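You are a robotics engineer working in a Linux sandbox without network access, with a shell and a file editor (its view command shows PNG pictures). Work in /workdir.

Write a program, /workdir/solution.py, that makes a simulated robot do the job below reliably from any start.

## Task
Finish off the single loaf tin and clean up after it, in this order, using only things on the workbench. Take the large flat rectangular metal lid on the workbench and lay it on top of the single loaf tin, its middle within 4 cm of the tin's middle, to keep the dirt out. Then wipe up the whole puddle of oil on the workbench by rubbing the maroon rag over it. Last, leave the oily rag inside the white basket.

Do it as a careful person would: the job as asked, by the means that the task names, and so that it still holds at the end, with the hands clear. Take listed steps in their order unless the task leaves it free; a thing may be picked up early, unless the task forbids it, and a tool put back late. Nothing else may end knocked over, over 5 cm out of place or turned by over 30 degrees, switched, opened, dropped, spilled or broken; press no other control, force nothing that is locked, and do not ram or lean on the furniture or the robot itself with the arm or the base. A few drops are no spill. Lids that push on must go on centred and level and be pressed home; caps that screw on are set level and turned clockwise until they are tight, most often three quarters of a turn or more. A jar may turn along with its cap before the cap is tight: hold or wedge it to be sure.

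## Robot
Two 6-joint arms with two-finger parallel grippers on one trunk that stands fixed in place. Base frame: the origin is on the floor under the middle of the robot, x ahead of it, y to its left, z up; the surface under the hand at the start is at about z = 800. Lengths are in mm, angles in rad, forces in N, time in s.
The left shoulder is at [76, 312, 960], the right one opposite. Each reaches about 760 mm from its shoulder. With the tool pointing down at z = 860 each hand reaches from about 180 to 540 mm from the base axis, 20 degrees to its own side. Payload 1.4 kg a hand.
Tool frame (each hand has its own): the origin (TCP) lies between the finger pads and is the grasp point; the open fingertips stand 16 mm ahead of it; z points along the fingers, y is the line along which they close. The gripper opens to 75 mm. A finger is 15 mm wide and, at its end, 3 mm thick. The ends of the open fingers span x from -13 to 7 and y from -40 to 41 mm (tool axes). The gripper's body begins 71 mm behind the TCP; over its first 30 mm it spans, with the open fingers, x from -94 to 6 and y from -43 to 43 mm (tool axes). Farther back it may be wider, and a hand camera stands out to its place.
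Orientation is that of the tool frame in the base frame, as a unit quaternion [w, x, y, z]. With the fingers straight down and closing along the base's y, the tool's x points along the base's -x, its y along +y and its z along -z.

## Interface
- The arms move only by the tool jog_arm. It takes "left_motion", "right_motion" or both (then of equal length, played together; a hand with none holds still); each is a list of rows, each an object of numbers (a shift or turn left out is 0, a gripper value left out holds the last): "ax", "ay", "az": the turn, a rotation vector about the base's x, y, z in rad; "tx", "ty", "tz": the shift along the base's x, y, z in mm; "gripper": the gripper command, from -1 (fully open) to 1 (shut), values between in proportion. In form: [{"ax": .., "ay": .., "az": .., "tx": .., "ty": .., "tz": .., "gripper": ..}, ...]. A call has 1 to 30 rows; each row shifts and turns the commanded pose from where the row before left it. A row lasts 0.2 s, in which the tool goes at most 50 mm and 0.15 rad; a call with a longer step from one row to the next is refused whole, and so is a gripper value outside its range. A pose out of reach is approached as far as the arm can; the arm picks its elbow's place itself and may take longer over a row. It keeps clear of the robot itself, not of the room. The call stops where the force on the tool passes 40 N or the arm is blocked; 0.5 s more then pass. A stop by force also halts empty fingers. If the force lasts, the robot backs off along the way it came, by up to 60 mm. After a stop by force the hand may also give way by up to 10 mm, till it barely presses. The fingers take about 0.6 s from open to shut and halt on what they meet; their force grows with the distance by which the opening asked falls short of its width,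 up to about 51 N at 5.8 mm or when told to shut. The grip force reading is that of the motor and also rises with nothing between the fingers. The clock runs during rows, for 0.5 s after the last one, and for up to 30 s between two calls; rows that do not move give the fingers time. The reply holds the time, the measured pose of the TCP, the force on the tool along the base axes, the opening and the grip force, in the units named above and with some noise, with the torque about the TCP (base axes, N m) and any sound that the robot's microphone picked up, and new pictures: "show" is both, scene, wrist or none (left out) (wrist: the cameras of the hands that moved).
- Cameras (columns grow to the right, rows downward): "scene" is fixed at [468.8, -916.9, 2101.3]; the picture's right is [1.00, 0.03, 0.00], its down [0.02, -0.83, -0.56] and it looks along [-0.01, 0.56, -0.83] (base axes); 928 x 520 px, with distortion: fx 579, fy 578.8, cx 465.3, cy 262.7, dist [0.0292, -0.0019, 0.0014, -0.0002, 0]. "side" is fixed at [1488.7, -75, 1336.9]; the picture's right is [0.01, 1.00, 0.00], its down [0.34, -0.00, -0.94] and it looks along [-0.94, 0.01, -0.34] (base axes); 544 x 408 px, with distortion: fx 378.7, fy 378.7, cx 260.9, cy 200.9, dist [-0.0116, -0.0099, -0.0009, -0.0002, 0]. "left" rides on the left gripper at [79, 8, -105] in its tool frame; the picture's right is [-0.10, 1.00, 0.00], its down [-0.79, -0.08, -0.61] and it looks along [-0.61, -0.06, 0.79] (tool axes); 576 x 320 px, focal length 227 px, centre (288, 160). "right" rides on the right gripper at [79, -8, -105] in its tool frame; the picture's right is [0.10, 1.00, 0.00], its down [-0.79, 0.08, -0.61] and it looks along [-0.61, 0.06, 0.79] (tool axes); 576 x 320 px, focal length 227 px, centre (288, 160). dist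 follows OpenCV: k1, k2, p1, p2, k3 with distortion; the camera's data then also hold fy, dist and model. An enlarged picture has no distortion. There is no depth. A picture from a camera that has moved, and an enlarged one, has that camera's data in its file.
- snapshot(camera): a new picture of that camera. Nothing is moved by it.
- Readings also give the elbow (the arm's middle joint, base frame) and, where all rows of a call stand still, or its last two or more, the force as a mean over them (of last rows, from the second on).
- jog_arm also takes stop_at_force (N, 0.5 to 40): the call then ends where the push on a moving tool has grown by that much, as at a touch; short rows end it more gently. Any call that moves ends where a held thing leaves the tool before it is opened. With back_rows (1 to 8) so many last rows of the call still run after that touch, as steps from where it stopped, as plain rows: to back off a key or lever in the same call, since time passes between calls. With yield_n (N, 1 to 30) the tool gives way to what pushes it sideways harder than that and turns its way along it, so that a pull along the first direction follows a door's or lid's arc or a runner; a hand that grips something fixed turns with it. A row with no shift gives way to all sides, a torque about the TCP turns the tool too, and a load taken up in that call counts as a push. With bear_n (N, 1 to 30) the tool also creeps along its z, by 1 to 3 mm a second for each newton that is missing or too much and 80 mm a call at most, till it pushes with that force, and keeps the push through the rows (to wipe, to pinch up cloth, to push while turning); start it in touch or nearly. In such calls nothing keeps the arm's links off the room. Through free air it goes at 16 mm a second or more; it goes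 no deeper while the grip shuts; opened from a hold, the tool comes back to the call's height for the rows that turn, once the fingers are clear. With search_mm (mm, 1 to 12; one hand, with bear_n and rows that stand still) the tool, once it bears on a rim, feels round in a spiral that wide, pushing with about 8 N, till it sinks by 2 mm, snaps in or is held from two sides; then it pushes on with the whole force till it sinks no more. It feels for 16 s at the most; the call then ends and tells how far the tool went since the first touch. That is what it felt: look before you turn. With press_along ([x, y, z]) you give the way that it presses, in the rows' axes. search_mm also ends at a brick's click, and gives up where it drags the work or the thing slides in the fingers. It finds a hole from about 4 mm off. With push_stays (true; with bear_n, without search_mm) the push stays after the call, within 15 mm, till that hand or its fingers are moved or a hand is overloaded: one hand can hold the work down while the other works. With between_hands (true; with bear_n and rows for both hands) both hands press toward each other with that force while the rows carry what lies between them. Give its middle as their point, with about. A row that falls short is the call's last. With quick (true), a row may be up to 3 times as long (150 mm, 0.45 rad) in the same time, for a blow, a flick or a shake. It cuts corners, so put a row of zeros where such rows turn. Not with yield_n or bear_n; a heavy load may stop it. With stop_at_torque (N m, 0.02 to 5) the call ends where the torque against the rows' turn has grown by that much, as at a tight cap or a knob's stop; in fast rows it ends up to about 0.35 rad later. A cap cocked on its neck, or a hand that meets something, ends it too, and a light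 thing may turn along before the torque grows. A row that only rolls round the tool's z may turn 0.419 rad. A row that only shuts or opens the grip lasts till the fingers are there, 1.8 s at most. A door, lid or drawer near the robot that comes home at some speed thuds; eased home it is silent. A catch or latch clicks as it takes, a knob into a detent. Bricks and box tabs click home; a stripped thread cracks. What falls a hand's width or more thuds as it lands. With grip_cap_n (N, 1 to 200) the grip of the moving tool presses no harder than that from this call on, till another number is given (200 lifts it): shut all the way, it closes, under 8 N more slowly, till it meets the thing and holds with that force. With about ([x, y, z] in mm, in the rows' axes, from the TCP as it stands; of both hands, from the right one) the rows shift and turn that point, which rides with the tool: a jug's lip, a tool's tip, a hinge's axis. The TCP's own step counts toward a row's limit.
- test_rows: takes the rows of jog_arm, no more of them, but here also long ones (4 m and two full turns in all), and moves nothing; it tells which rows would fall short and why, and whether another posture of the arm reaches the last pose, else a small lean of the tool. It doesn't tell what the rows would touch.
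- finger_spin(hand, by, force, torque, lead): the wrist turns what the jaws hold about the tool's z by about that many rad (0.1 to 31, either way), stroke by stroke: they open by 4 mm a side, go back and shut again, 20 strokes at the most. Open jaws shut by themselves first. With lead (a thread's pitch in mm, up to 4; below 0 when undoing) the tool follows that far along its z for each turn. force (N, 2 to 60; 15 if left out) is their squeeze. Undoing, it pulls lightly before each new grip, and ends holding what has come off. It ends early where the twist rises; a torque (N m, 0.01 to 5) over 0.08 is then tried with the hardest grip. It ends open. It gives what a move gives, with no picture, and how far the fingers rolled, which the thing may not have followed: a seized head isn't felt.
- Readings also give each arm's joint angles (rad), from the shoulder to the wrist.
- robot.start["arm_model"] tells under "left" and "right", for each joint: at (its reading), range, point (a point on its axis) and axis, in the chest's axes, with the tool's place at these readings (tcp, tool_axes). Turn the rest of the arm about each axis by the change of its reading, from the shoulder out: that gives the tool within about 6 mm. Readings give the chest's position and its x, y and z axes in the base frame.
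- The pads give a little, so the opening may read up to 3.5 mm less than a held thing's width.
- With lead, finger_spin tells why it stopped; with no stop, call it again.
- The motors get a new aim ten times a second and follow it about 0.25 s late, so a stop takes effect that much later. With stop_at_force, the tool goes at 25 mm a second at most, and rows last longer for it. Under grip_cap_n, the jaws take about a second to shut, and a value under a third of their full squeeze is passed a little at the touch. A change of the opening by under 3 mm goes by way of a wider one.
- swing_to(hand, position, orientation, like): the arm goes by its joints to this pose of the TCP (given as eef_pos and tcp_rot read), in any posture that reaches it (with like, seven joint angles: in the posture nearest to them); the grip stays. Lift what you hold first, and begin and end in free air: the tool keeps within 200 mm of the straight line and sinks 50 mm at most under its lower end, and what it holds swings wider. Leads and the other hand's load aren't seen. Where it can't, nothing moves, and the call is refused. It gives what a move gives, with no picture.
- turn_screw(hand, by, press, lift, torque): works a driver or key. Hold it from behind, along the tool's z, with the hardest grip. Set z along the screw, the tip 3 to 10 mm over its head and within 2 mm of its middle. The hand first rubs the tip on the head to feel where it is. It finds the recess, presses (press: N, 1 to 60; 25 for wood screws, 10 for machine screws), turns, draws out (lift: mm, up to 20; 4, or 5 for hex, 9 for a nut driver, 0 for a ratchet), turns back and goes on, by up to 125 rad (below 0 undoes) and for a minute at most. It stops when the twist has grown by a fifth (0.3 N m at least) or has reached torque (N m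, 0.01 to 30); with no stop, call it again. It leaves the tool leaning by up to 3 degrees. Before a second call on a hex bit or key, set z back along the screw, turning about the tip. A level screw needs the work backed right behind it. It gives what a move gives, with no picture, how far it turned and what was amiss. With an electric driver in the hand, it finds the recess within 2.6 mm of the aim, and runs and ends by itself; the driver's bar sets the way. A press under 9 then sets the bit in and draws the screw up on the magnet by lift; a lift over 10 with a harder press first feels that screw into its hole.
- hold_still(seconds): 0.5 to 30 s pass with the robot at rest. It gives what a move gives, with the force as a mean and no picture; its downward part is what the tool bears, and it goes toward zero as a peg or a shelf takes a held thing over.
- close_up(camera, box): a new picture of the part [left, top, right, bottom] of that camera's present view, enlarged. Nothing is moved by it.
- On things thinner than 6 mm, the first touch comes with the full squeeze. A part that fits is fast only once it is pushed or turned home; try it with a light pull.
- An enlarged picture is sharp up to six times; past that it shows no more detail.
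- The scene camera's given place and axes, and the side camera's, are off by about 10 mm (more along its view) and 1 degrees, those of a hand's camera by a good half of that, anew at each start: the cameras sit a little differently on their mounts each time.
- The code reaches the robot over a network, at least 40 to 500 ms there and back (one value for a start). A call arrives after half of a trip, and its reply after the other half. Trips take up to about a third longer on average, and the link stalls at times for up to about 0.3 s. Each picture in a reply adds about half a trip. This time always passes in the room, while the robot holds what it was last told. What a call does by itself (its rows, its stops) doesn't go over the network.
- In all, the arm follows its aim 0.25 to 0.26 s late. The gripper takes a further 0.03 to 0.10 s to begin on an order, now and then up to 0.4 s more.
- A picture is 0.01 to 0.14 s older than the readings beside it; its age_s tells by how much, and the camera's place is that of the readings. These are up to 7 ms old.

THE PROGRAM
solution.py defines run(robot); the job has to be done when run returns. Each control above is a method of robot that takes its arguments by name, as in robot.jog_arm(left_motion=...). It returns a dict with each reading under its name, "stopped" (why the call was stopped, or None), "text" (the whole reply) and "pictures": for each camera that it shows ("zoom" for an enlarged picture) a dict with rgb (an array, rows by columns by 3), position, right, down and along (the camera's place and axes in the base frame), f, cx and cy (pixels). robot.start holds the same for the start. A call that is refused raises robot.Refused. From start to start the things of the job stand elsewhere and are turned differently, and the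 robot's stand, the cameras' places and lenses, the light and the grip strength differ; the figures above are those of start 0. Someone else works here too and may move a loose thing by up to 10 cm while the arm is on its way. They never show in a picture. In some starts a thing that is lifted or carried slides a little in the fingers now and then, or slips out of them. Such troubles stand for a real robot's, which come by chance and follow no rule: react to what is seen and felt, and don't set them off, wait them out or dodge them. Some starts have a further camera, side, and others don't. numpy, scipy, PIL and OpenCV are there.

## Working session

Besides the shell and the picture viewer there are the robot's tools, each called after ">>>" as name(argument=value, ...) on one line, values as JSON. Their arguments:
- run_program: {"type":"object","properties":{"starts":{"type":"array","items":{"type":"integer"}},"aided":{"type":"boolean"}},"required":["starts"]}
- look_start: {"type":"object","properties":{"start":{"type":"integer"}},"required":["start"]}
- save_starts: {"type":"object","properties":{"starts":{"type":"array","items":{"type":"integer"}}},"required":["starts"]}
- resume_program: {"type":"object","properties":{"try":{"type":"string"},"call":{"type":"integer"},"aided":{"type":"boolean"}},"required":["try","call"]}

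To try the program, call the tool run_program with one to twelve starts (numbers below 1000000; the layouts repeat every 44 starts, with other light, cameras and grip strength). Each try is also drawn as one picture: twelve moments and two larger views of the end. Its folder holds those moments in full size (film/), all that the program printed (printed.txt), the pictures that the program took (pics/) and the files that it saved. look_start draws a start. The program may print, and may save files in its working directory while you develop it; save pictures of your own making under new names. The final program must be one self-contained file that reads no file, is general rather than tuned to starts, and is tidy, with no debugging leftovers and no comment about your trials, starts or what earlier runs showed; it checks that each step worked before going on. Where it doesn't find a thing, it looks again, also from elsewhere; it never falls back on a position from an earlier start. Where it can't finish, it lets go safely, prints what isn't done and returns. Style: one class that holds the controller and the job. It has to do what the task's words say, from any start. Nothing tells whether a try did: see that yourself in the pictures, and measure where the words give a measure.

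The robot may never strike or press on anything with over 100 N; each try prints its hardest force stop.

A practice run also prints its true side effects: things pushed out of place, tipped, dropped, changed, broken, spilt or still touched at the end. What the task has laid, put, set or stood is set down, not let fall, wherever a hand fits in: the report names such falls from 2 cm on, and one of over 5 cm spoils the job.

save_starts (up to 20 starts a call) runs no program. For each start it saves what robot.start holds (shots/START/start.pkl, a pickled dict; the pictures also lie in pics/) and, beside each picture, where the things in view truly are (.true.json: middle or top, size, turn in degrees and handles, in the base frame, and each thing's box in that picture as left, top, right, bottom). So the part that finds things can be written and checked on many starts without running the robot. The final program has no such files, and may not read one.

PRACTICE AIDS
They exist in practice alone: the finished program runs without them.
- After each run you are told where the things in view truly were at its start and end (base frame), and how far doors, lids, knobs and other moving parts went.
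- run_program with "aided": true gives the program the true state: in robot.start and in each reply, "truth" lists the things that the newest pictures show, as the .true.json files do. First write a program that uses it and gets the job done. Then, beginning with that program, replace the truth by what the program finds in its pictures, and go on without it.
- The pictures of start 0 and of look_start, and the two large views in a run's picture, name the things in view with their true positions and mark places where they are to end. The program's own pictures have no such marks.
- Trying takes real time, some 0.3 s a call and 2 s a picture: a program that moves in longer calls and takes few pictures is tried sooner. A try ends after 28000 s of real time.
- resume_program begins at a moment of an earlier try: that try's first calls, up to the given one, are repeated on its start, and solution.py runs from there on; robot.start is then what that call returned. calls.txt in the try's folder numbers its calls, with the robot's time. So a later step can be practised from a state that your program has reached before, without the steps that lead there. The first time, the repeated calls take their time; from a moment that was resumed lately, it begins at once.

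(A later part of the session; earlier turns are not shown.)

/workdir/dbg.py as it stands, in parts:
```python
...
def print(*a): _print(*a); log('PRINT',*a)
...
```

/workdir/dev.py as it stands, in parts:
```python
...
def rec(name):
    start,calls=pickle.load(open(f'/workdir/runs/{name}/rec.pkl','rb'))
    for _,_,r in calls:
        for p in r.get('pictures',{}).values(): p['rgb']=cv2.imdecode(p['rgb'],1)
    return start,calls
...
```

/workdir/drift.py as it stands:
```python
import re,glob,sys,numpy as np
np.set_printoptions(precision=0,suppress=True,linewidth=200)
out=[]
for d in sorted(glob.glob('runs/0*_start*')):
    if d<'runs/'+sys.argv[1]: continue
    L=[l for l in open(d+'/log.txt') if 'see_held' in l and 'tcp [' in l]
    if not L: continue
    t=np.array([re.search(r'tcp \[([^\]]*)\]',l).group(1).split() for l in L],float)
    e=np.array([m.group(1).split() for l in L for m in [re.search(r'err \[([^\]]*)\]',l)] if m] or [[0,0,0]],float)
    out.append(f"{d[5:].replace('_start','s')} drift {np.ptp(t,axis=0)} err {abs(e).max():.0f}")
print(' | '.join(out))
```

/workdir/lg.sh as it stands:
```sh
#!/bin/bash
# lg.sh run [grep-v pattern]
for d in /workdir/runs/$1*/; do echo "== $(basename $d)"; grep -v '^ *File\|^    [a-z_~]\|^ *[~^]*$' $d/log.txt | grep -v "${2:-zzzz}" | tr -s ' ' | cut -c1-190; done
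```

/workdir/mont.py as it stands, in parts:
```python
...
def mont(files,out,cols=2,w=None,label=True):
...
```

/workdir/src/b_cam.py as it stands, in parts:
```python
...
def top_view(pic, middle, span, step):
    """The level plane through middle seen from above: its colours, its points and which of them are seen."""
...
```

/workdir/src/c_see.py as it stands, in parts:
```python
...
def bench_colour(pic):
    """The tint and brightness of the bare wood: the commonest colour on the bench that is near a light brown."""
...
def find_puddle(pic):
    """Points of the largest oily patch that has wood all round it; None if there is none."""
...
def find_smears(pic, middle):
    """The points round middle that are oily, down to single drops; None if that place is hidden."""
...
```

View /workdir/v/m.png

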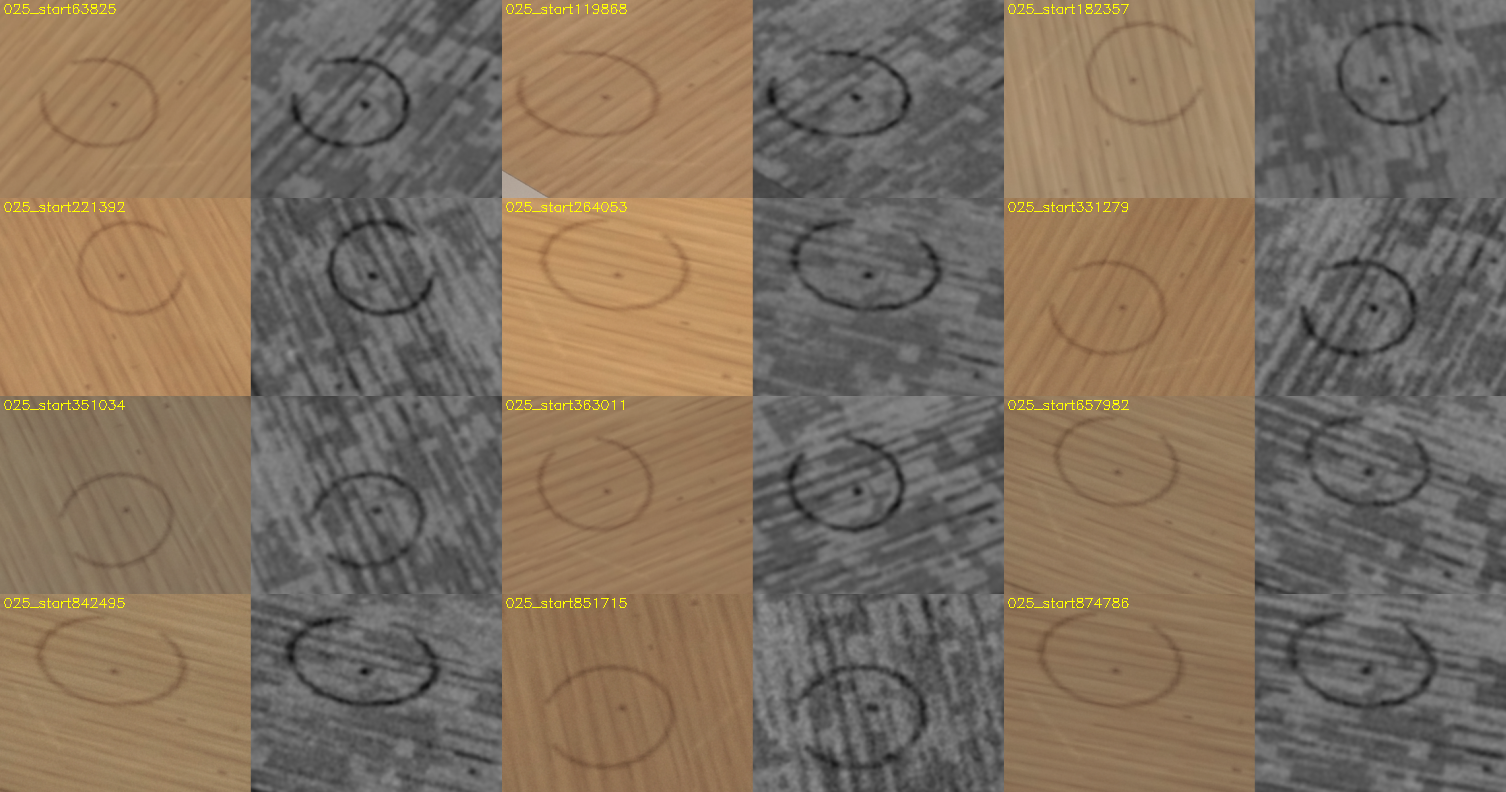

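```bash
cd /workdir && cat oil.py; cat mont.py; cat sm.sh; ls runs | tail -14; ls runs/025_start63825 runs/025_start63825/pics | head -80
```

```text
# oil.py RUN : last oil close-up (colour + oil index) and final scene picture per start
import sys
from dev import *
ims=[]
for d in sorted(glob.glob(f'runs/{sys.argv[1]}_*'),key=lambda d:int(d.split('start')[1])):
    n=d[5:]; P=pics(n); L=[l for l in open(d+'/log.txt') if ' oil_left ' in l or ' see_oil ' in l]
    if not L: continue
    i=int(L[-1].split('#')[1].split()[0]); p=P[max(k for k in P if k<=i)]; rgb=p['rgb'].astype(np.float32)
    t=tint(cv2.GaussianBlur(rgb,(0,0),2.5)); h,wd=t.shape[:2]; s=np.s_[h//2-150:h//2+150,wd//2-190:wd//2+190]
    w=np.median(t[s].reshape(-1,2),0); o=t[...,1]*w[0]/w[1]-t[...,0]
    im=cv2.resize(np.hstack([bgr(p)[s],cv2.cvtColor(np.uint8(np.clip(100+o*1500,0,255)),cv2.COLOR_GRAY2BGR)[s]]),None,fx=.66,fy=.66,interpolation=cv2.INTER_AREA)
    cv2.putText(im,n,(3,13),0,.45,(0,255,255)); ims.append(im)
mont(ims,'v/m.png',3)
import sys,cv2,numpy as np,os
def mont(files,out,cols=2,w=None,label=True):
    ims=[cv2.imread(f) if isinstance(f,str) else f for f in files]
    if w: ims=[cv2.resize(i,(w,int(i.shape[0]*w/i.shape[1])),interpolation=cv2.INTER_AREA) for i in ims]
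    W=max(i.shape[1] for i in ims)
    rows=[]
    for k in range(0,len(ims),cols):
        r=ims[k:k+cols]; H=max(i.shape[0] for i in r)
        c=np.zeros((H,W*cols,3),np.uint8)
        for j,i in enumerate(r):
            c[:i.shape[0],j*W:j*W+i.shape[1]]=i
            if label and isinstance(files[k+j],str): cv2.putText(c,os.path.basename(files[k+j])[:-4],(j*W+4,14),0,0.45,(0,255,255),1)
        rows.append(c)
    cv2.imwrite(out,np.vstack(rows))
if __name__=='__main__':
    mont(sys.argv[3:],'v/m.png',int(sys.argv[1]),int(sys.argv[2]) or None)
#!/bin/bash
# short summary of a run: anything unusual
for d in /workdir/runs/$1_*/; do echo "== $(basename $d): $(grep -c see_held $d/log.txt) looks; oil $(grep see_oil $d/log.txt | awk '{print $4}' | tr '\n' ' ') $(grep 'PRINT\|MOVED\|!!\|moved .* True\|Error' $d/log.txt | grep -v 'PRINT Done\|MOVED large tin lid.* 907.0\] yaw' | tr -s ' ' | cut -c1-150 | head -${2:-6})"; done
024_start1278
024_start969
025_start119868
025_start182357
025_start221392
025_start264053
025_start331279
025_start351034
025_start363011
025_start63825
025_start657982
025_start842495
025_start851715
025_start874786
runs/025_start63825:
calls.txt
film
film.png
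log.txt
pics
printed.txt
rec.pkl
solution.py

runs/025_start63825/pics:
000_left.json
000_left.png
000_right.json
000_right.png
000_scene.json
000_scene.png
000_side.json
000_side.png
006_scene.json
006_scene.png
007_zoom.json
007_zoom.png
008_zoom.json
008_zoom.png
009_zoom.json
009_zoom.png
010_zoom.json
010_zoom.png
011_zoom.json
011_zoom.png
012_zoom.json
012_zoom.png
013_zoom.json
013_zoom.png
014_zoom.json
014_zoom.png
015_zoom.json
015_zoom.png
016_zoom.json
016_zoom.png
018_zoom.json
018_zoom.png
019_scene.json
019_scene.png
020_zoom.json
020_zoom.png
021_zoom.json
021_zoom.png
022_zoom.json
022_zoom.png
025_zoom.json
025_zoom.png
026_left.json
026_left.png
028_zoom.json
028_zoom.png
030_zoom.json
030_zoom.png
037_zoom.json
037_zoom.png
038_zoom.json
038_zoom.png
040_zoom.json
040_zoom.png
041_zoom.json
041_zoom.png
042_zoom.json
042_zoom.png
045_zoom.json
045_zoom.png
046_zoom.json
046_zoom.png
047_zoom.json
047_zoom.png
049_zoom.json
049_zoom.png
051_zoom.json
051_zoom.png
052_zoom.json
```

```bash
cd /workdir && cat dev.py | head -40; cat > ba.py <<'EOF'
# ba.py RUN : the puddle's place before and after, from the pictures that the program took (no rec.pkl needed)
import sys, json, glob, cv2, numpy as np
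exec(open('src/a_geom.py').read()+open('src/b_cam.py').read()+open('src/c_see.py').read())
from mont import mont
def load(f):
    j=json.load(open(f[:-4]+'.json')); p={k:(np.array(v,float) if isinstance(v,list) else v) for k,v in j.items()}
    p['rgb']=cv2.imread(f)[...,::-1].copy(); return p
ims=[]
for d in sorted(glob.glob(f'runs/{sys.argv[1]}_*'),key=lambda d:int(d.split('start')[1])):
    scenes=sorted(glob.glob(d+'/pics/*_scene.png')); zooms=sorted(glob.glob(d+'/pics/*_zoom.png'))
    a=load(scenes[1]); wood,light=bench_colour(a); a.update(wood=wood,light=light)
    P=find_puddle(a); m=P.mean(0)
    z=load(zooms[-1]); z.update(wood=wood,light=light); s=find_smears(z,m)
    im=np.hstack([np.uint8(top_view(p,m,110,1)[0])[::-1,:,::-1] for p in (a,z)]).copy()
    cv2.putText(im,d[5:],(3,13),0,.45,(0,255,255)); ims.append(im)
    print(d[5:],'puddle mm2',len(P)*9,'left',None if s is None else len(s))
mont(ims,'v/ba.png',3)
EOF
cat runs/025_start63825/pics/007_zoom.json; python3 ba.py 025
```

```text
import glob,pickle,json,numpy as np,cv2
for f in sorted(glob.glob('/workdir/src/[a-d]_*.py')): exec(open(f).read())
from mont import mont
np.set_printoptions(precision=1,suppress=True,linewidth=200)
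def tpose(T,name):
    t=T[name]; c=np.array(t['centre'],float); c[2]=t['foot_top_z'][1]
    return c,turn(np.radians(t['yaw']+(0 if 'basket' in name else 90))*UP)
def draw(pic,sets,crop=None):
    im=pic['rgb'][...,::-1].copy()
    for e in sets:
        for a,b in e:
            m=a*.3+b*.7; a=a*.7+b*.3
            cv2.line(im,tuple((a*16).astype(int).tolist()),tuple((m*16).astype(int).tolist()),(0,255,0),1,cv2.LINE_AA,4)
    return im
def woodof(pic):
    rgb,_,seen=top_view(pic,np.array([600,150,BENCH]),300,6)
    t=tint(rgb)[seen]; t=t[t[:,1]>=np.percentile(t[:,1],50)]
    return np.median(t,0)
def deg(x): return np.r_[x[:3],np.degrees(x[3:6])]
import os
def shot(n):
    T={}
    for f in glob.glob(f'/workdir/shots/{n}/pics/*.true.json'):
        j=json.load(open(f))
        for t in (j if isinstance(j,list) else j.get('things',j)): T[t['name']]=t
    return pickle.load(open(f'/workdir/shots/{n}/start.pkl','rb')),T
SHOTS=sorted(int(d) for d in os.listdir('/workdir/shots'))
NAME={'lid':'large tin lid','tin':'large loaf tin','basket':'white basket'}
def jq(s): return {h:np.array(s[h+'_joint angles'])[[0,1,3,4,5,6]] for h in SIDE}
PARKQ={h:np.array([-1.4,-.2,1.8,1.0,1.571,0]) for h in SIDE}
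def prep(pic,q,like=None):
    pic=hide_arms(pic,q); w,l=bench_colour(like or pic); return dict(pic,wood=w,light=l)
def rec(name):
    start,calls=pickle.load(open(f'/workdir/runs/{name}/rec.pkl','rb'))
    for _,_,r in calls:
        for p in r.get('pictures',{}).values(): p['rgb']=cv2.imdecode(p['rgb'],1)
    return start,calls
def pics(name):
    return {i+1:p for i,(_,_,r) in enumerate(rec(name)[1]) for p in r.get('pictures',{}).values()}
def bgr(p): return p['rgb'][...,::-1].copy()
{"position": [808.3, -674.2, 1798.9], "right": [0.8178, 0.5755, 0.0], "down": [0.4851, -0.6894, -0.538], "along": [-0.3096, 0.44, -0.843], "f": 890.4, "cx": 544.6, "cy": 93.5, "age_s": 0.029}025_start63825 puddle mm2 3942 left 0
025_start119868 puddle mm2 4158 left 0
025_start182357 puddle mm2 3906 left 0
025_start221392 puddle mm2 3645 left 0
025_start264053 puddle mm2 3717 left 0
025_start331279 puddle mm2 3762 left 0
025_start351034 puddle mm2 3771 left 0
025_start363011 puddle mm2 3915 left 0
025_start657982 puddle mm2 3816 left 0
025_start842495 puddle mm2 3780 left 0
025_start851715 puddle mm2 3672 left 0
025_start874786 puddle mm2 3411 left 0
```

View /workdir/v/ba.png

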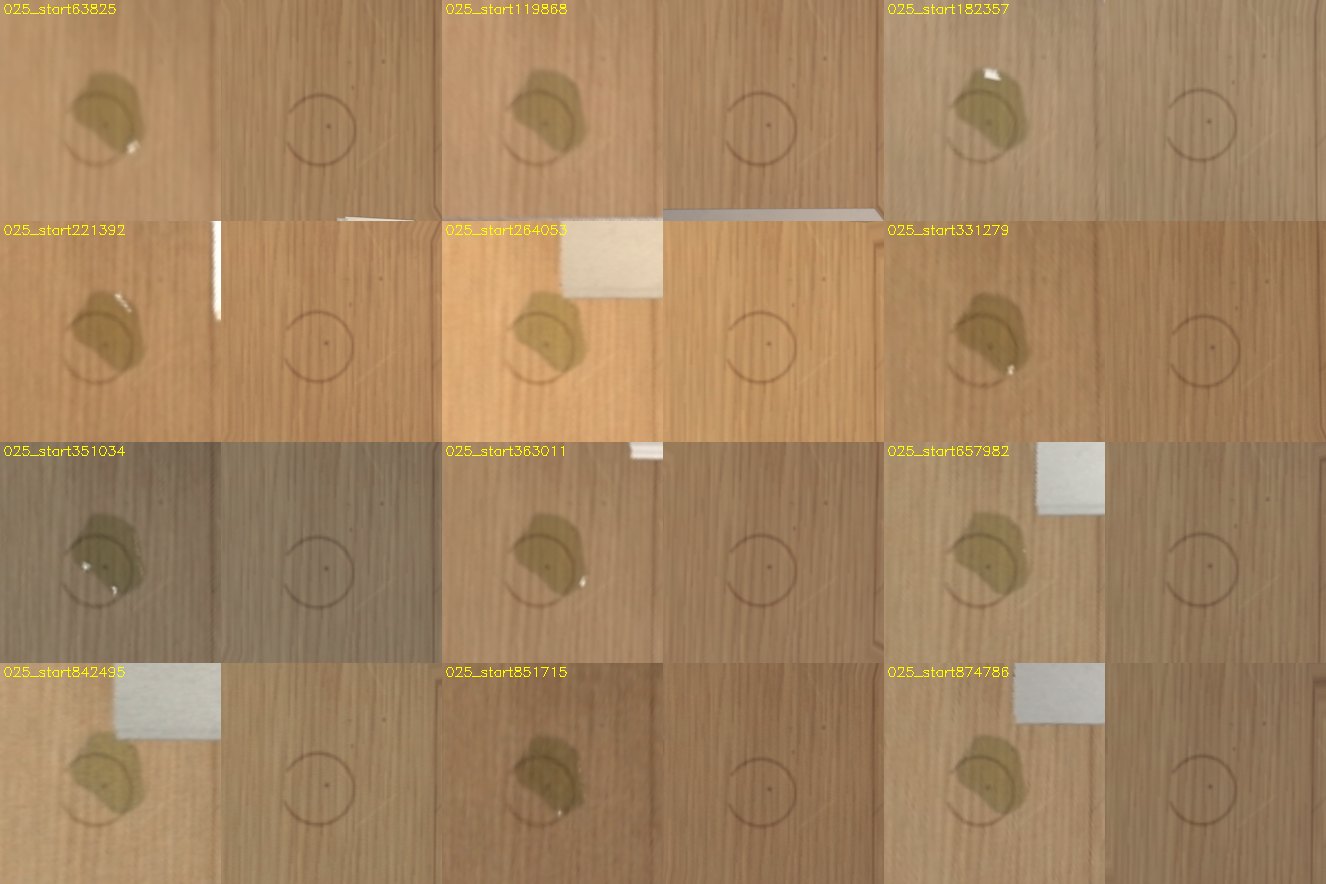

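>>> run_program(starts=[527856,867002,855862,844493,297897,19654,753663,685364,746684,2933,38340,488102], aided=true)

```text
start 527856: the program ran to its end; ended at 201 s after 131 calls; force stops 0; side effects: none; picture: runs/026_start527856/film.png
truly, at the start (base frame, mm): large tin lid middle [650.0, 416.0, 885.0], turned 0.0 degrees; large loaf tin middle [491.0, -70.0, 855.0], turned -90.0 degrees; maroon rag middle [713.0, 150.0, 808.0], its own corners [[589.0, 247.0, 800.0], [606.0, 22.0, 803.0], [818.0, 102.0, 800.0], [824.0, 264.0, 802.0]], 77% lying open; white basket middle [486.0, -347.0, 850.0], turned 173.0 degrees; 21 cm round tin middle [650.0, 420.0, 840.0], turned -90.0 degrees
truly, at the end (base frame, mm): large tin lid middle [484.0, -69.0, 907.0], turned -90.0 degrees; large loaf tin middle [490.0, -70.0, 855.0], turned -90.0 degrees; maroon rag middle [469.0, -330.0, 827.0], its own corners [[424.0, -321.0, 804.0], [442.0, -337.0, 810.0], [426.0, -354.0, 804.0], [472.0, -350.0, 804.0]], 21% lying open; white basket middle [486.0, -347.0, 850.0], turned 173.0 degrees
truly, parts that move: spray bottle trigger turns from 0 (shut) to 20 (open) degrees: -0 at the start, -0 to -0 on the way, -0 at the end; kitchen scale tare button slides from 0 (shut) to 2 (open) mm: -0 at the start, -0 to -0 on the way, -0 at the end
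Done: the lid is on the loaf tin, the oil is wiped up, and the rag is in the basket.

start 867002: the program ran to its end; ended at 201 s after 128 calls; force stops 0; side effects: none; picture: runs/026_start867002/film.png
truly, at the start (base frame, mm): large tin lid middle [650.0, 416.0, 885.0], turned 0.0 degrees; large loaf tin middle [625.0, -63.0, 855.0], turned 93.0 degrees; maroon rag middle [713.0, 150.0, 808.0], its own corners [[589.0, 247.0, 800.0], [606.0, 22.0, 803.0], [818.0, 102.0, 800.0], [824.0, 264.0, 802.0]], 77% lying open; white basket middle [579.0, -367.0, 850.0], turned 90.0 degrees; 21 cm round tin middle [650.0, 420.0, 840.0], turned -90.0 degrees
truly, at the end (base frame, mm): large tin lid middle [618.0, -62.0, 907.0], turned -88.0 degrees; large loaf tin middle [625.0, -63.0, 855.0], turned 92.0 degrees; maroon rag middle [551.0, -360.0, 821.0], its own corners [[589.0, -348.0, 804.0], [541.0, -326.0, 804.0], [491.0, -341.0, 807.0], [620.0, -356.0, 804.0]], 24% lying open; white basket middle [579.0, -367.0, 850.0], turned 90.0 degrees
truly, parts that move: spray bottle trigger turns from 0 (shut) to 20 (open) degrees: -0 at the start, -0 to -0 on the way, -0 at the end; kitchen scale tare button slides from 0 (shut) to 2 (open) mm: -0 at the start, -0 to -0 on the way, -0 at the end
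Done: the lid is on the loaf tin, the oil is wiped up, and the rag is in the basket.

start 855862: the program ran to its end; ended at 193 s after 128 calls; force stops 0; side effects: none; picture: runs/026_start855862/film.png
truly, at the start (base frame, mm): large tin lid middle [650.0, 366.0, 885.0], turned 0.0 degrees; large loaf tin middle [745.0, -120.0, 855.0], turned -90.0 degrees; maroon rag middle [713.0, 100.0, 808.0], its own corners [[589.0, 197.0, 800.0], [606.0, -28.0, 803.0], [818.0, 52.0, 800.0], [824.0, 214.0, 802.0]], 77% lying open; white basket middle [631.0, -406.0, 850.0], turned 7.0 degrees; 21 cm round tin middle [650.0, 370.0, 840.0], turned -90.0 degrees; striped drying cloth middle [450.0, 951.0, 801.0], its own corners [[330.0, 1083.0, 801.0], [316.0, 835.0, 803.0], [570.0, 821.0, 801.0], [581.0, 1070.0, 803.0]], 97% lying open
truly, at the end (base frame, mm): large tin lid middle [739.0, -120.0, 907.0], turned -90.0 degrees; large loaf tin middle [745.0, -120.0, 855.0], turned -90.0 degrees; maroon rag middle [636.0, -403.0, 825.0], its own corners [[564.0, -366.0, 811.0], [594.0, -410.0, 804.0], [566.0, -398.0, 805.0], [708.0, -400.0, 804.0]], 21% lying open; white basket middle [631.0, -406.0, 850.0], turned 7.0 degrees
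truly, parts that move: spray bottle trigger turns from 0 (shut) to 20 (open) degrees: -0 at the start, -0 to -0 on the way, -0 at the end; kitchen scale tare button slides from 0 (shut) to 2 (open) mm: -0 at the start, -0 to -0 on the way, -0 at the end
Done: the lid is on the loaf tin, the oil is wiped up, and the rag is in the basket.

start 844493: the program ran to its end; ended at 275 s after 142 calls; force stops 0; side effects: none; picture: runs/026_start844493/film.png
truly, at the start (base frame, mm): large tin lid middle [700.0, 366.0, 885.0], turned 0.0 degrees; large loaf tin middle [676.0, -99.0, 855.0], turned -90.0 degrees; maroon rag middle [763.0, 100.0, 808.0], its own corners [[639.0, 197.0, 800.0], [656.0, -28.0, 803.0], [868.0, 52.0, 800.0], [874.0, 214.0, 802.0]], 77% lying open; white basket middle [573.0, -393.0, 850.0], turned 2.0 degrees; 21 cm round tin middle [700.0, 370.0, 840.0], turned -90.0 degrees
truly, at the end (base frame, mm): large tin lid middle [670.0, -95.0, 907.0], turned -89.0 degrees; large loaf tin middle [676.0, -95.0, 855.0], turned -89.0 degrees; maroon rag middle [568.0, -389.0, 823.0], its own corners [[659.0, -374.0, 840.0], [552.0, -365.0, 804.0], [498.0, -435.0, 804.0], [544.0, -356.0, 807.0]], 18% lying open; white basket middle [573.0, -393.0, 850.0], turned 2.0 degrees
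truly, parts that move: spray bottle trigger turns from 0 (shut) to 20 (open) degrees: -0 at the start, -0 to -0 on the way, -0 at the end; kitchen scale tare button slides from 0 (shut) to 2 (open) mm: -0 at the start, -0 to -0 on the way, -0 at the end
Done: the lid is on the loaf tin, the oil is wiped up, and the rag is in the basket.

start 297897: the program ran to its end; ended at 217 s after 128 calls; force stops 0; side effects: none; picture: runs/026_start297897/film.png
truly, at the start (base frame, mm): large tin lid middle [600.0, 366.0, 885.0], turned 0.0 degrees; large loaf tin middle [624.0, -120.0, 855.0], turned -90.0 degrees; maroon rag middle [663.0, 100.0, 808.0], its own corners [[539.0, 197.0, 800.0], [556.0, -28.0, 803.0], [768.0, 52.0, 800.0], [774.0, 214.0, 802.0]], 77% lying open; white basket middle [615.0, -389.0, 850.0], turned -85.0 degrees; 21 cm round tin middle [600.0, 370.0, 840.0], turned -90.0 degrees; striped drying cloth middle [400.0, 951.0, 801.0], its own corners [[280.0, 1083.0, 801.0], [266.0, 835.0, 803.0], [520.0, 821.0, 801.0], [531.0, 1070.0, 803.0]], 97% lying open
truly, at the end (base frame, mm): large tin lid middle [617.0, -119.0, 907.0], turned -90.0 degrees; large loaf tin middle [624.0, -120.0, 855.0], turned -90.0 degrees; maroon rag middle [622.0, -381.0, 827.0], its own corners [[631.0, -326.0, 804.0], [582.0, -360.0, 804.0], [579.0, -397.0, 804.0], [645.0, -403.0, 804.0]], 19% lying open; white basket middle [615.0, -389.0, 850.0], turned -85.0 degrees
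truly, parts that move: spray bottle trigger turns from 0 (shut) to 20 (open) degrees: -0 at the start, -0 to -0 on the way, -0 at the end; kitchen scale tare button slides from 0 (shut) to 2 (open) mm: -0 at the start, -0 to -0 on the way, -0 at the end
Done: the lid is on the loaf tin, the oil is wiped up, and the rag is in the basket.

start 19654: the program ran to its end; ended at 206 s after 130 calls; force stops 0; side effects: none; picture: runs/026_start19654/film.png
truly, at the start (base frame, mm): large tin lid middle [700.0, 366.0, 885.0], turned 0.0 degrees; large loaf tin middle [582.0, -120.0, 855.0], turned -90.0 degrees; maroon rag middle [763.0, 100.0, 808.0], its own corners [[639.0, 197.0, 800.0], [656.0, -28.0, 803.0], [868.0, 52.0, 800.0], [874.0, 214.0, 802.0]], 77% lying open; white basket middle [494.0, -365.0, 850.0], turned 180.0 degrees; 21 cm round tin middle [700.0, 370.0, 840.0], turned -90.0 degrees
truly, at the end (base frame, mm): large tin lid middle [575.0, -120.0, 907.0], turned -90.0 degrees; large loaf tin middle [582.0, -120.0, 855.0], turned -90.0 degrees; maroon rag middle [492.0, -363.0, 825.0], its own corners [[482.0, -335.0, 804.0], [511.0, -352.0, 804.0], [445.0, -342.0, 835.0], [504.0, -363.0, 821.0]], 18% lying open; white basket middle [494.0, -365.0, 850.0], turned 180.0 degrees
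truly, parts that move: spray bottle trigger turns from 0 (shut) to 20 (open) degrees: -0 at the start, -0 to -0 on the way, -0 at the end
Done: the lid is on the loaf tin, the oil is wiped up, and the rag is in the basket.

start 753663: the program ran to its end; ended at 267 s after 155 calls; force stops 0; side effects: none; picture: runs/026_start753663/film.png
truly, at the start (base frame, mm): large tin lid middle [650.0, 166.0, 885.0], turned 0.0 degrees; large loaf tin middle [489.0, -320.0, 855.0], turned -90.0 degrees; maroon rag middle [713.0, -100.0, 808.0], its own corners [[589.0, -3.0, 800.0], [606.0, -228.0, 803.0], [818.0, -148.0, 800.0], [824.0, 14.0, 802.0]], 77% lying open; white basket middle [409.0, -575.0, 850.0], turned -90.0 degrees; 21 cm round tin middle [650.0, 170.0, 840.0], turned -90.0 degrees
truly, at the end (base frame, mm): large tin lid middle [482.0, -318.0, 907.0], turned -90.0 degrees; large loaf tin middle [489.0, -319.0, 855.0], turned -90.0 degrees; maroon rag middle [414.0, -576.0, 830.0], its own corners [[402.0, -541.0, 804.0], [373.0, -550.0, 804.0], [393.0, -602.0, 804.0], [384.0, -573.0, 834.0]], 17% lying open; white basket middle [409.0, -575.0, 850.0], turned -90.0 degrees; striped drying cloth middle [450.0, 751.0, 801.0], its own corners [[330.0, 883.0, 801.0], [316.0, 635.0, 803.0], [570.0, 621.0, 801.0], [581.0, 870.0, 803.0]], 97% lying open
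truly, parts that move: spray bottle trigger turns from 0 (shut) to 20 (open) degrees: -0 at the start, -0 to -0 on the way, -0 at the end
Done: the lid is on the loaf tin, the oil is wiped up, and the rag is in the basket.

start 685364: the program ran to its end; ended at 221 s after 128 calls; force stops 0; side effects: none; picture: runs/026_start685364/film.png
truly, at the start (base frame, mm): large tin lid middle [600.0, 366.0, 885.0], turned 0.0 degrees; large loaf tin middle [562.0, -120.0, 855.0], turned -90.0 degrees; maroon rag middle [663.0, 100.0, 808.0], its own corners [[539.0, 197.0, 800.0], [556.0, -28.0, 803.0], [768.0, 52.0, 800.0], [774.0, 214.0, 802.0]], 77% lying open; white basket middle [503.0, -386.0, 850.0], turned 176.0 degrees; 21 cm round tin middle [600.0, 370.0, 840.0], turned -90.0 degrees; striped drying cloth middle [400.0, 951.0, 801.0], its own corners [[280.0, 1083.0, 801.0], [266.0, 835.0, 803.0], [520.0, 821.0, 801.0], [531.0, 1070.0, 803.0]], 97% lying open
truly, at the end (base frame, mm): large tin lid middle [555.0, -119.0, 907.0], turned -90.0 degrees; large loaf tin middle [561.0, -120.0, 855.0], turned -90.0 degrees; maroon rag middle [478.0, -376.0, 826.0], its own corners [[460.0, -318.0, 813.0], [459.0, -325.0, 804.0], [476.0, -369.0, 804.0], [532.0, -386.0, 804.0]], 17% lying open; white basket middle [503.0, -386.0, 850.0], turned 176.0 degrees
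truly, parts that move: spray bottle trigger turns from 0 (shut) to 20 (open) degrees: -0 at the start, -0 to -0 on the way, -0 at the end; kitchen scale tare button slides from 0 (shut) to 2 (open) mm: -0 at the start, -0 to -0 on the way, -0 at the end
Done: the lid is on the loaf tin, the oil is wiped up, and the rag is in the basket.

start 746684: the program ran to its end; ended at 242 s after 129 calls; force stops 0; side effects: none; picture: runs/026_start746684/film.png
truly, at the start (base frame, mm): large tin lid middle [650.0, 366.0, 885.0], turned 0.0 degrees; large loaf tin middle [527.0, -120.0, 855.0], turned -90.0 degrees; maroon rag middle [713.0, 100.0, 808.0], its own corners [[589.0, 197.0, 800.0], [606.0, -28.0, 803.0], [818.0, 52.0, 800.0], [824.0, 214.0, 802.0]], 77% lying open; white basket middle [573.0, -408.0, 850.0], turned -178.0 degrees; 21 cm round tin middle [650.0, 370.0, 840.0], turned -90.0 degrees; striped drying cloth middle [450.0, 951.0, 801.0], its own corners [[330.0, 1083.0, 801.0], [316.0, 835.0, 803.0], [570.0, 821.0, 801.0], [581.0, 1070.0, 803.0]], 97% lying open
truly, at the end (base frame, mm): large tin lid middle [520.0, -119.0, 907.0], turned -90.0 degrees; large loaf tin middle [526.0, -120.0, 855.0], turned -90.0 degrees; maroon rag middle [580.0, -406.0, 824.0], its own corners [[605.0, -331.0, 804.0], [542.0, -350.0, 804.0], [619.0, -398.0, 804.0], [594.0, -409.0, 815.0]], 19% lying open; white basket middle [573.0, -408.0, 850.0], turned -178.0 degrees
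truly, parts that move: spray bottle trigger turns from 0 (shut) to 20 (open) degrees: -0 at the start, -0 to -0 on the way, -0 at the end; kitchen scale tare button slides from 0 (shut) to 2 (open) mm: -0 at the start, -0 to -0 on the way, -0 at the end
Done: the lid is on the loaf tin, the oil is wiped up, and the rag is in the basket.

start 2933: the program ran to its end; ended at 224 s after 128 calls; force stops 0; side effects: none; picture: runs/026_start2933/film.png
truly, at the start (base frame, mm): large tin lid middle [650.0, 366.0, 885.0], turned 0.0 degrees; large loaf tin middle [682.0, -145.0, 855.0], turned 88.0 degrees; maroon rag middle [713.0, 100.0, 808.0], its own corners [[589.0, 197.0, 800.0], [606.0, -28.0, 803.0], [818.0, 52.0, 800.0], [824.0, 214.0, 802.0]], 77% lying open; white basket middle [649.0, -404.0, 850.0], turned -3.0 degrees; 21 cm round tin middle [650.0, 370.0, 840.0], turned -90.0 degrees; striped drying cloth middle [450.0, 951.0, 801.0], its own corners [[330.0, 1083.0, 801.0], [316.0, 835.0, 803.0], [570.0, 821.0, 801.0], [581.0, 1070.0, 803.0]], 97% lying open
truly, at the end (base frame, mm): large tin lid middle [675.0, -144.0, 907.0], turned -92.0 degrees; large loaf tin middle [682.0, -145.0, 855.0], turned 88.0 degrees; maroon rag middle [663.0, -395.0, 826.0], its own corners [[669.0, -349.0, 805.0], [635.0, -396.0, 804.0], [693.0, -410.0, 807.0], [669.0, -390.0, 825.0]], 17% lying open; white basket middle [649.0, -404.0, 850.0], turned -3.0 degrees
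truly, parts that move: spray bottle trigger turns from 0 (shut) to 20 (open) degrees: -0 at the start, -0 to -0 on the way, -0 at the end; kitchen scale tare button slides from 0 (shut) to 2 (open) mm: -0 at the start, -0 to -0 on the way, -0 at the end
Done: the lid is on the loaf tin, the oil is wiped up, and the rag is in the basket.

start 38340: the program ran to its end; ended at 223 s after 127 calls; force stops 0; side effects: none; picture: runs/026_start38340/film.png
truly, at the start (base frame, mm): large tin lid middle [550.0, 366.0, 885.0], turned 0.0 degrees; large loaf tin middle [546.0, -120.0, 855.0], turned -90.0 degrees; maroon rag middle [613.0, 100.0, 808.0], its own corners [[489.0, 197.0, 800.0], [506.0, -28.0, 803.0], [718.0, 52.0, 800.0], [724.0, 214.0, 802.0]], 77% lying open; white basket middle [544.0, -387.0, 850.0], turned 0.0 degrees; 21 cm round tin middle [550.0, 370.0, 840.0], turned -90.0 degrees; striped drying cloth middle [350.0, 951.0, 801.0], its own corners [[230.0, 1083.0, 801.0], [216.0, 835.0, 803.0], [470.0, 821.0, 801.0], [481.0, 1070.0, 803.0]], 97% lying open; kitchen scale tare button middle [804.0, -425.0, 819.0], slid to -0.0 (shut 0.0, open 2.0)
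truly, at the end (base frame, mm): large tin lid middle [539.0, -119.0, 907.0], turned -90.0 degrees; large loaf tin middle [546.0, -120.0, 855.0], turned -90.0 degrees; maroon rag middle [565.0, -401.0, 828.0], its own corners [[618.0, -359.0, 804.0], [468.0, -432.0, 820.0], [495.0, -398.0, 804.0], [614.0, -384.0, 805.0]], 21% lying open; white basket middle [544.0, -387.0, 850.0], turned 0.0 degrees
truly, parts that move: kitchen scale tare button slides from 0 (shut) to 2 (open) mm: -0 at the start, -0 to -0 on the way, -0 at the end; spray bottle trigger turns from 0 (shut) to 20 (open) degrees: -0 at the start, -0 to -0 on the way, -0 at the end
Done: the lid is on the loaf tin, the oil is wiped up, and the rag is in the basket.

start 488102: the program ran to its end; ended at 230 s after 126 calls; force stops 0; side effects: none; picture: runs/026_start488102/film.png
truly, at the start (base frame, mm): large tin lid middle [650.0, 366.0, 885.0], turned 0.0 degrees; large loaf tin middle [713.0, -120.0, 855.0], turned -90.0 degrees; maroon rag middle [713.0, 100.0, 808.0], its own corners [[589.0, 197.0, 800.0], [606.0, -28.0, 803.0], [818.0, 52.0, 800.0], [824.0, 214.0, 802.0]], 77% lying open; white basket middle [634.0, -390.0, 850.0], turned -178.0 degrees; 21 cm round tin middle [650.0, 370.0, 840.0], turned -90.0 degrees; striped drying cloth middle [450.0, 951.0, 801.0], its own corners [[330.0, 1083.0, 801.0], [316.0, 835.0, 803.0], [570.0, 821.0, 801.0], [581.0, 1070.0, 803.0]], 97% lying open
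truly, at the end (base frame, mm): large tin lid middle [707.0, -119.0, 907.0], turned -90.0 degrees; large loaf tin middle [713.0, -120.0, 855.0], turned -90.0 degrees; maroon rag middle [646.0, -389.0, 826.0], its own corners [[647.0, -301.0, 804.0], [666.0, -377.0, 804.0], [602.0, -401.0, 804.0], [682.0, -388.0, 804.0]], 18% lying open; white basket middle [634.0, -390.0, 850.0], turned -178.0 degrees
truly, parts that move: spray bottle trigger turns from 0 (shut) to 20 (open) degrees: -0 at the start, -0 to -0 on the way, -0 at the end; kitchen scale tare button slides from 0 (shut) to 2 (open) mm: -0 at the start, -0 to -0 on the way, -0 at the end
Done: the lid is on the loaf tin, the oil is wiped up, and the rag is in the basket.
```

```bash
cd /workdir; ./sm.sh 026; python3 drift.py 026; python3 ba.py 026; ./lg.sh 026_start844493 | cut -c1-200 | tail -40
```

```text
== 026_start19654: 7 looks; oil 0 0   64.8 #66 seems_moved basket True
== 026_start2933: 7 looks; oil 0 0  
== 026_start297897: 7 looks; oil 0 0  
== 026_start38340: 7 looks; oil 0 0  
== 026_start488102: 7 looks; oil 0 0  
== 026_start527856: 7 looks; oil 0 0  
== 026_start685364: 7 looks; oil 0 0  
== 026_start746684: 7 looks; oil 0 0  
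== 026_start753663: 7 looks; oil 1379 0 0  
== 026_start844493: 8 looks; oil 971 0 0  
== 026_start855862: 7 looks; oil 0 0  
== 026_start867002: 7 looks; oil 0 0  
026s19654 drift [9. 9. 8.] err 4 | 026s2933 drift [19.  6. 10.] err 4 | 026s297897 drift [8. 4. 5.] err 2 | 026s38340 drift [5. 2. 7.] err 2 | 026s488102 drift [5. 2. 3.] err 2 | 026s527856 drift [6. 2. 3.] err 2 | 026s685364 drift [5. 2. 6.] err 2 | 026s746684 drift [2. 3. 4.] err 2 | 026s753663 drift [8. 3. 1.] err 2 | 026s844493 drift [6. 6. 8.] err 6 | 026s855862 drift [4. 3. 5.] err 2 | 026s867002 drift [3. 5. 4.] err 2
026_start2933 puddle mm2 3294 left 0
026_start19654 puddle mm2 4149 left 0
026_start38340 puddle mm2 3870 left 0
026_start297897 puddle mm2 4077 left 0
026_start488102 puddle mm2 3573 left 0
026_start527856 puddle mm2 3564 left 0
026_start685364 puddle mm2 3690 left 0
026_start746684 puddle mm2 4086 left 0
026_start753663 puddle mm2 3942 left 0
026_start844493 puddle mm2 3753 left 0
026_start855862 puddle mm2 4257 left 0
026_start867002 puddle mm2 3807 left 0
 36.0 #32 see_held_lid [ 24.4 296.3 23.6] [ 26. 632.3 22.7] roll 1.77 tcp [-147.2 -0.5 1.7] [100 100 40 83] err [-0.6 -0.9 0.1]
 40.3 #35 see_held_lid [-70. 151.8 60.6] [125.2 425.3 53.3] roll 1.59 tcp [-148.1 -0.5 3.6] [100 100 94] err [-1.6 -1.7 0.9]
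 40.3 #36 seems_moved tin False
 45.6 #39 see_held_lid [-170.5 0.3 54.5] [164.4 -2.1 27.1] roll -0.16 tcp [-146.5 0.6 10.1] [100 96 100 43] err [-1.3 -0.3 0.8]
 45.6 #41 seems_moved tin False
 49.1 #44 see_held_lid [-165.1 -2.2 43.3] [170.8 -6.9 41.7] roll -0.56 tcp [-145.6 1. 8. ] [100 84 100 46] err [-2.4 0.1 1.5]
 51.5 #47 see_held_lid [-158.8 0. 29.6] [177.1 -1.8 24.2] roll 0.04 tcp [-147. -0.1 8.2] [100 81 100 33] err [-1.1 -0.2 0.9]
 54.0 #50 see_held_lid [-160.7 -3. 26.8] [174.8 -4.2 7.5] roll -0.36 tcp [-142.4 3.7 4.6] [100 33 100 100] err [-4.2 -4. 5.1]
 57.6 #53 see_held_lid [-156.6 -2.2 29.3] [178.6 -3.8 6.9] roll -0.43 tcp [-142.9 3.4 4.1] [100 29 100 100] err [-5.2 -3.3 6.1]
 62.6 #56 see_held_lid [-150.3 6.2 28.6] [184.7 6.4 1.7] roll 0.05 tcp [-147.8 -1.8 8.6] [100 92 91 31] err [-1. 0. 1.2]
 80.7 #67 lid_is_on True lid [667.9 -95. 913.2] [1.2 0.2 0.1] err [-2.1 -0. 1.2] [100 82 100 35]
 80.7 #70 seems_moved basket False
 80.7 #71 rag_pinch left [672. 156. 800.] 14.58
 80.7 #71 rag_pinch right [682.3 -35.3 913.2] -35.40
 80.7 #72 rag_pinch left [672. 156. 800.] 14.58
 80.7 #72 rag_pinch left [716. 124. 800.] 40.80
 99.5 #80 press_down p [679.1 154.8 819.3] aim [670.1 155.4 798.5] lean 43 F [-0.3, -0.3, 2.8] gap 54.5
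 104.3 #82 take_rag p [668.6 158.2 857.9] aim [670.1 155.4 870. ] lean 40 F [2.2, -0.8, -1.5] gap 2.2 rag [752.0, 110.0, 813.0] top 860.0
 108.3 #83 carry_rag p [ 516.7 151.5 1045. ] aim [ 513.5 149. 1050. ] lean 28 F [4.0, -1.2, 2.1] gap 2.2
 117.2 #89 press_down p [518. 148.1 819.9] aim [513.5 149. 798.3] lean 13 F [2.3, -1.2, 7.2] gap 2.2
 156.5 #95 rub left [479. 110.] [548. 188.] edge 342.56 p [536.8 156.3 817. ] aim [513.5 149. 798.3] lean 16 F [5.3, 1.0, 5.5] gap 2.4
 162.8 #96 carry_rag p [ 462.1 410.8 1064.8] aim [ 462.6 410. 1070. ] lean 25 F [-2.7, -0.9, -3.1] gap 2.4
 162.8 #97 see_oil 971 [504.4 129.2 800. ]
 167.0 #98 carry_rag p [ 503.8 133.1 1051.7] aim [ 504.6 130.1 1050. ] lean 29 F [-4.5, 2.7, -3.1] gap 2.4
 175.7 #104 press_down p [509.5 128.5 821.5] aim [503. 129.5 801.8] lean 13 F [-2.3, 1.4, 5.0] gap 2.4
 200.8 #108 rub left [485.6 112.1] [523.6 148.1] edge 342.56 p [529.7 117.4 820. ] aim [504.6 130.1 801.8] lean 18 F [7.4, -4.2, 4.4] gap 2.4
 207.2 #109 carry_rag p [ 460.7 409.1 1069.8] aim [ 462.6 410. 1070. ] lean 25 F [-3.2, -0.9, -2.7] gap 2.4
 207.2 #110 see_oil 0 
 211.4 #111 carry_rag p [ 491.2 98.7 1072.6] aim [ 492.6 95. 1070. ] lean 32 F [-1.9, 2.7, -0.4] gap 2.4
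 224.9 #117 rag_pinch right [488. 124. 800.] 25.00
 224.9 #117 rag_pinch right [488. 124. 800.] 25.00
 239.3 #124 press_down p [492.3 127.1 825.5] aim [487.5 123.8 809. ] lean 35 F [-9.7, -9.6, 2.5] gap 55.1
 247.6 #126 take_rag p [485.7 124.1 865.8] aim [487.5 123.8 870. ] lean 33 F [-9.5, -9.2, -2.1] gap 6.2 rag [493.0, 114.0, 845.0] top 888.0
 247.6 #127 seems_moved basket False
 256.8 #129 carry_rag p [ 571.7 -389.3 1237.5] aim [ 572.5 -393.3 1240. ] lean 69 F [-2.1, 1.1, -1.3] gap 6.2
 256.8 #130 seems_moved basket False
 271.0 #137 seems_moved basket False
 271.0 #141 lid_is_on True lid [667.9 -95.1 913.1] [ 1.2 0.2 -0. ] err [-2.1 -0.1 1.1] [100 88 100 35]
 271.0 #142 see_oil 0 
 271.0 #142 PRINT Done: the lid is on the loaf tin, the oil is wiped up, and the rag is in the basket.
```

View /workdir/v/ba.png

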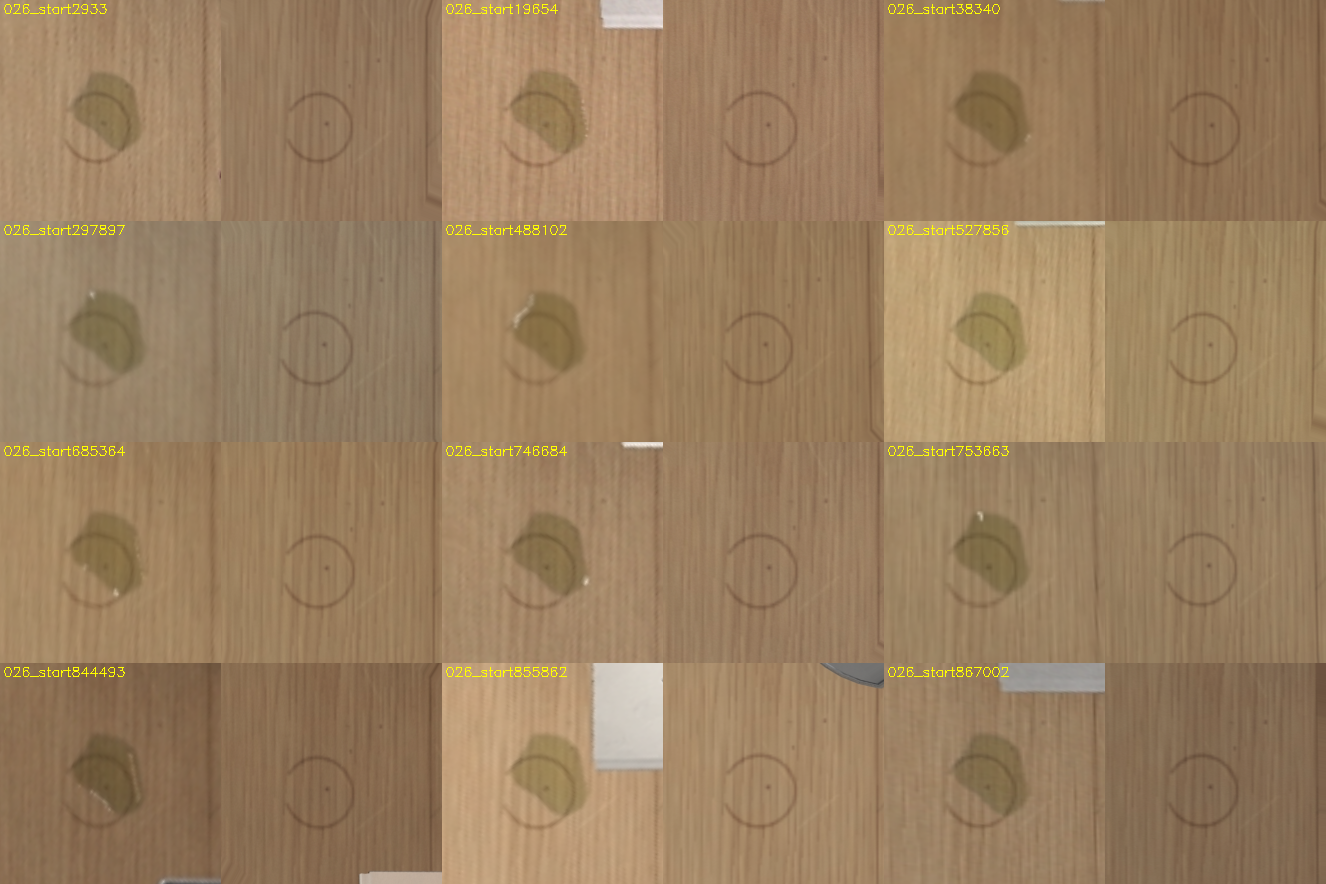

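```bash
cd /workdir && cat src/[a-d]_*.py > solution.py && python3 -m py_compile solution.py && grep -n -B3 -A2 '^# -----' solution.py | head -60; grep -n -i 'truth\|open(\|pickle\|debug\|trial\|start [0-9]\|import' solution.py; python3 -m pyflakes solution.py 2>&1 | head; md5sum solution.py
```

```text
30-LIMITS = np.array([[-2.55, 2.99], [-1.5, 2.03], [0.24, 3.02], [-1.51, 1.51], [0.08, 3.06], [-2.03, 2.03]])
31-
32-
33:# ---------------------------------------------------------------- geometry
34-
35-def unit(v):
--
120-    return np.minimum(q - LIMITS[:, 0], LIMITS[:, 1] - q)
121-
122-
123:# ---------------------------------------------------------------- cameras
124-
125-def camera_axes(pic):
--
303-    return nudged(guess, change), shares[:len(pics)]
304-
305-
306:# ---------------------------------------------------------------- finding things
307-
308-def hide_arms(pic, joints):
--
467-    return xs.min(initial=point[0] - 40)
468-
469-
470:# ---------------------------------------------------------------- poses for the job
471-
472-def facing(pose, direction):
--
511-    return corners[:, ::(-1) ** axis]
512-
513-
514:# ---------------------------------------------------------------- the robot and its job
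515-
516-class Failed(Exception):
2:from contextlib import suppress
3:from itertools import product
5:import cv2
6:import numpy as np
7:from scipy.spatial import cKDTree
8:from scipy.spatial.transform import Rotation
python3.13: No module named pyflakes
a756c2c5e57c056eb50c04bf3f90d823  solution.py
```

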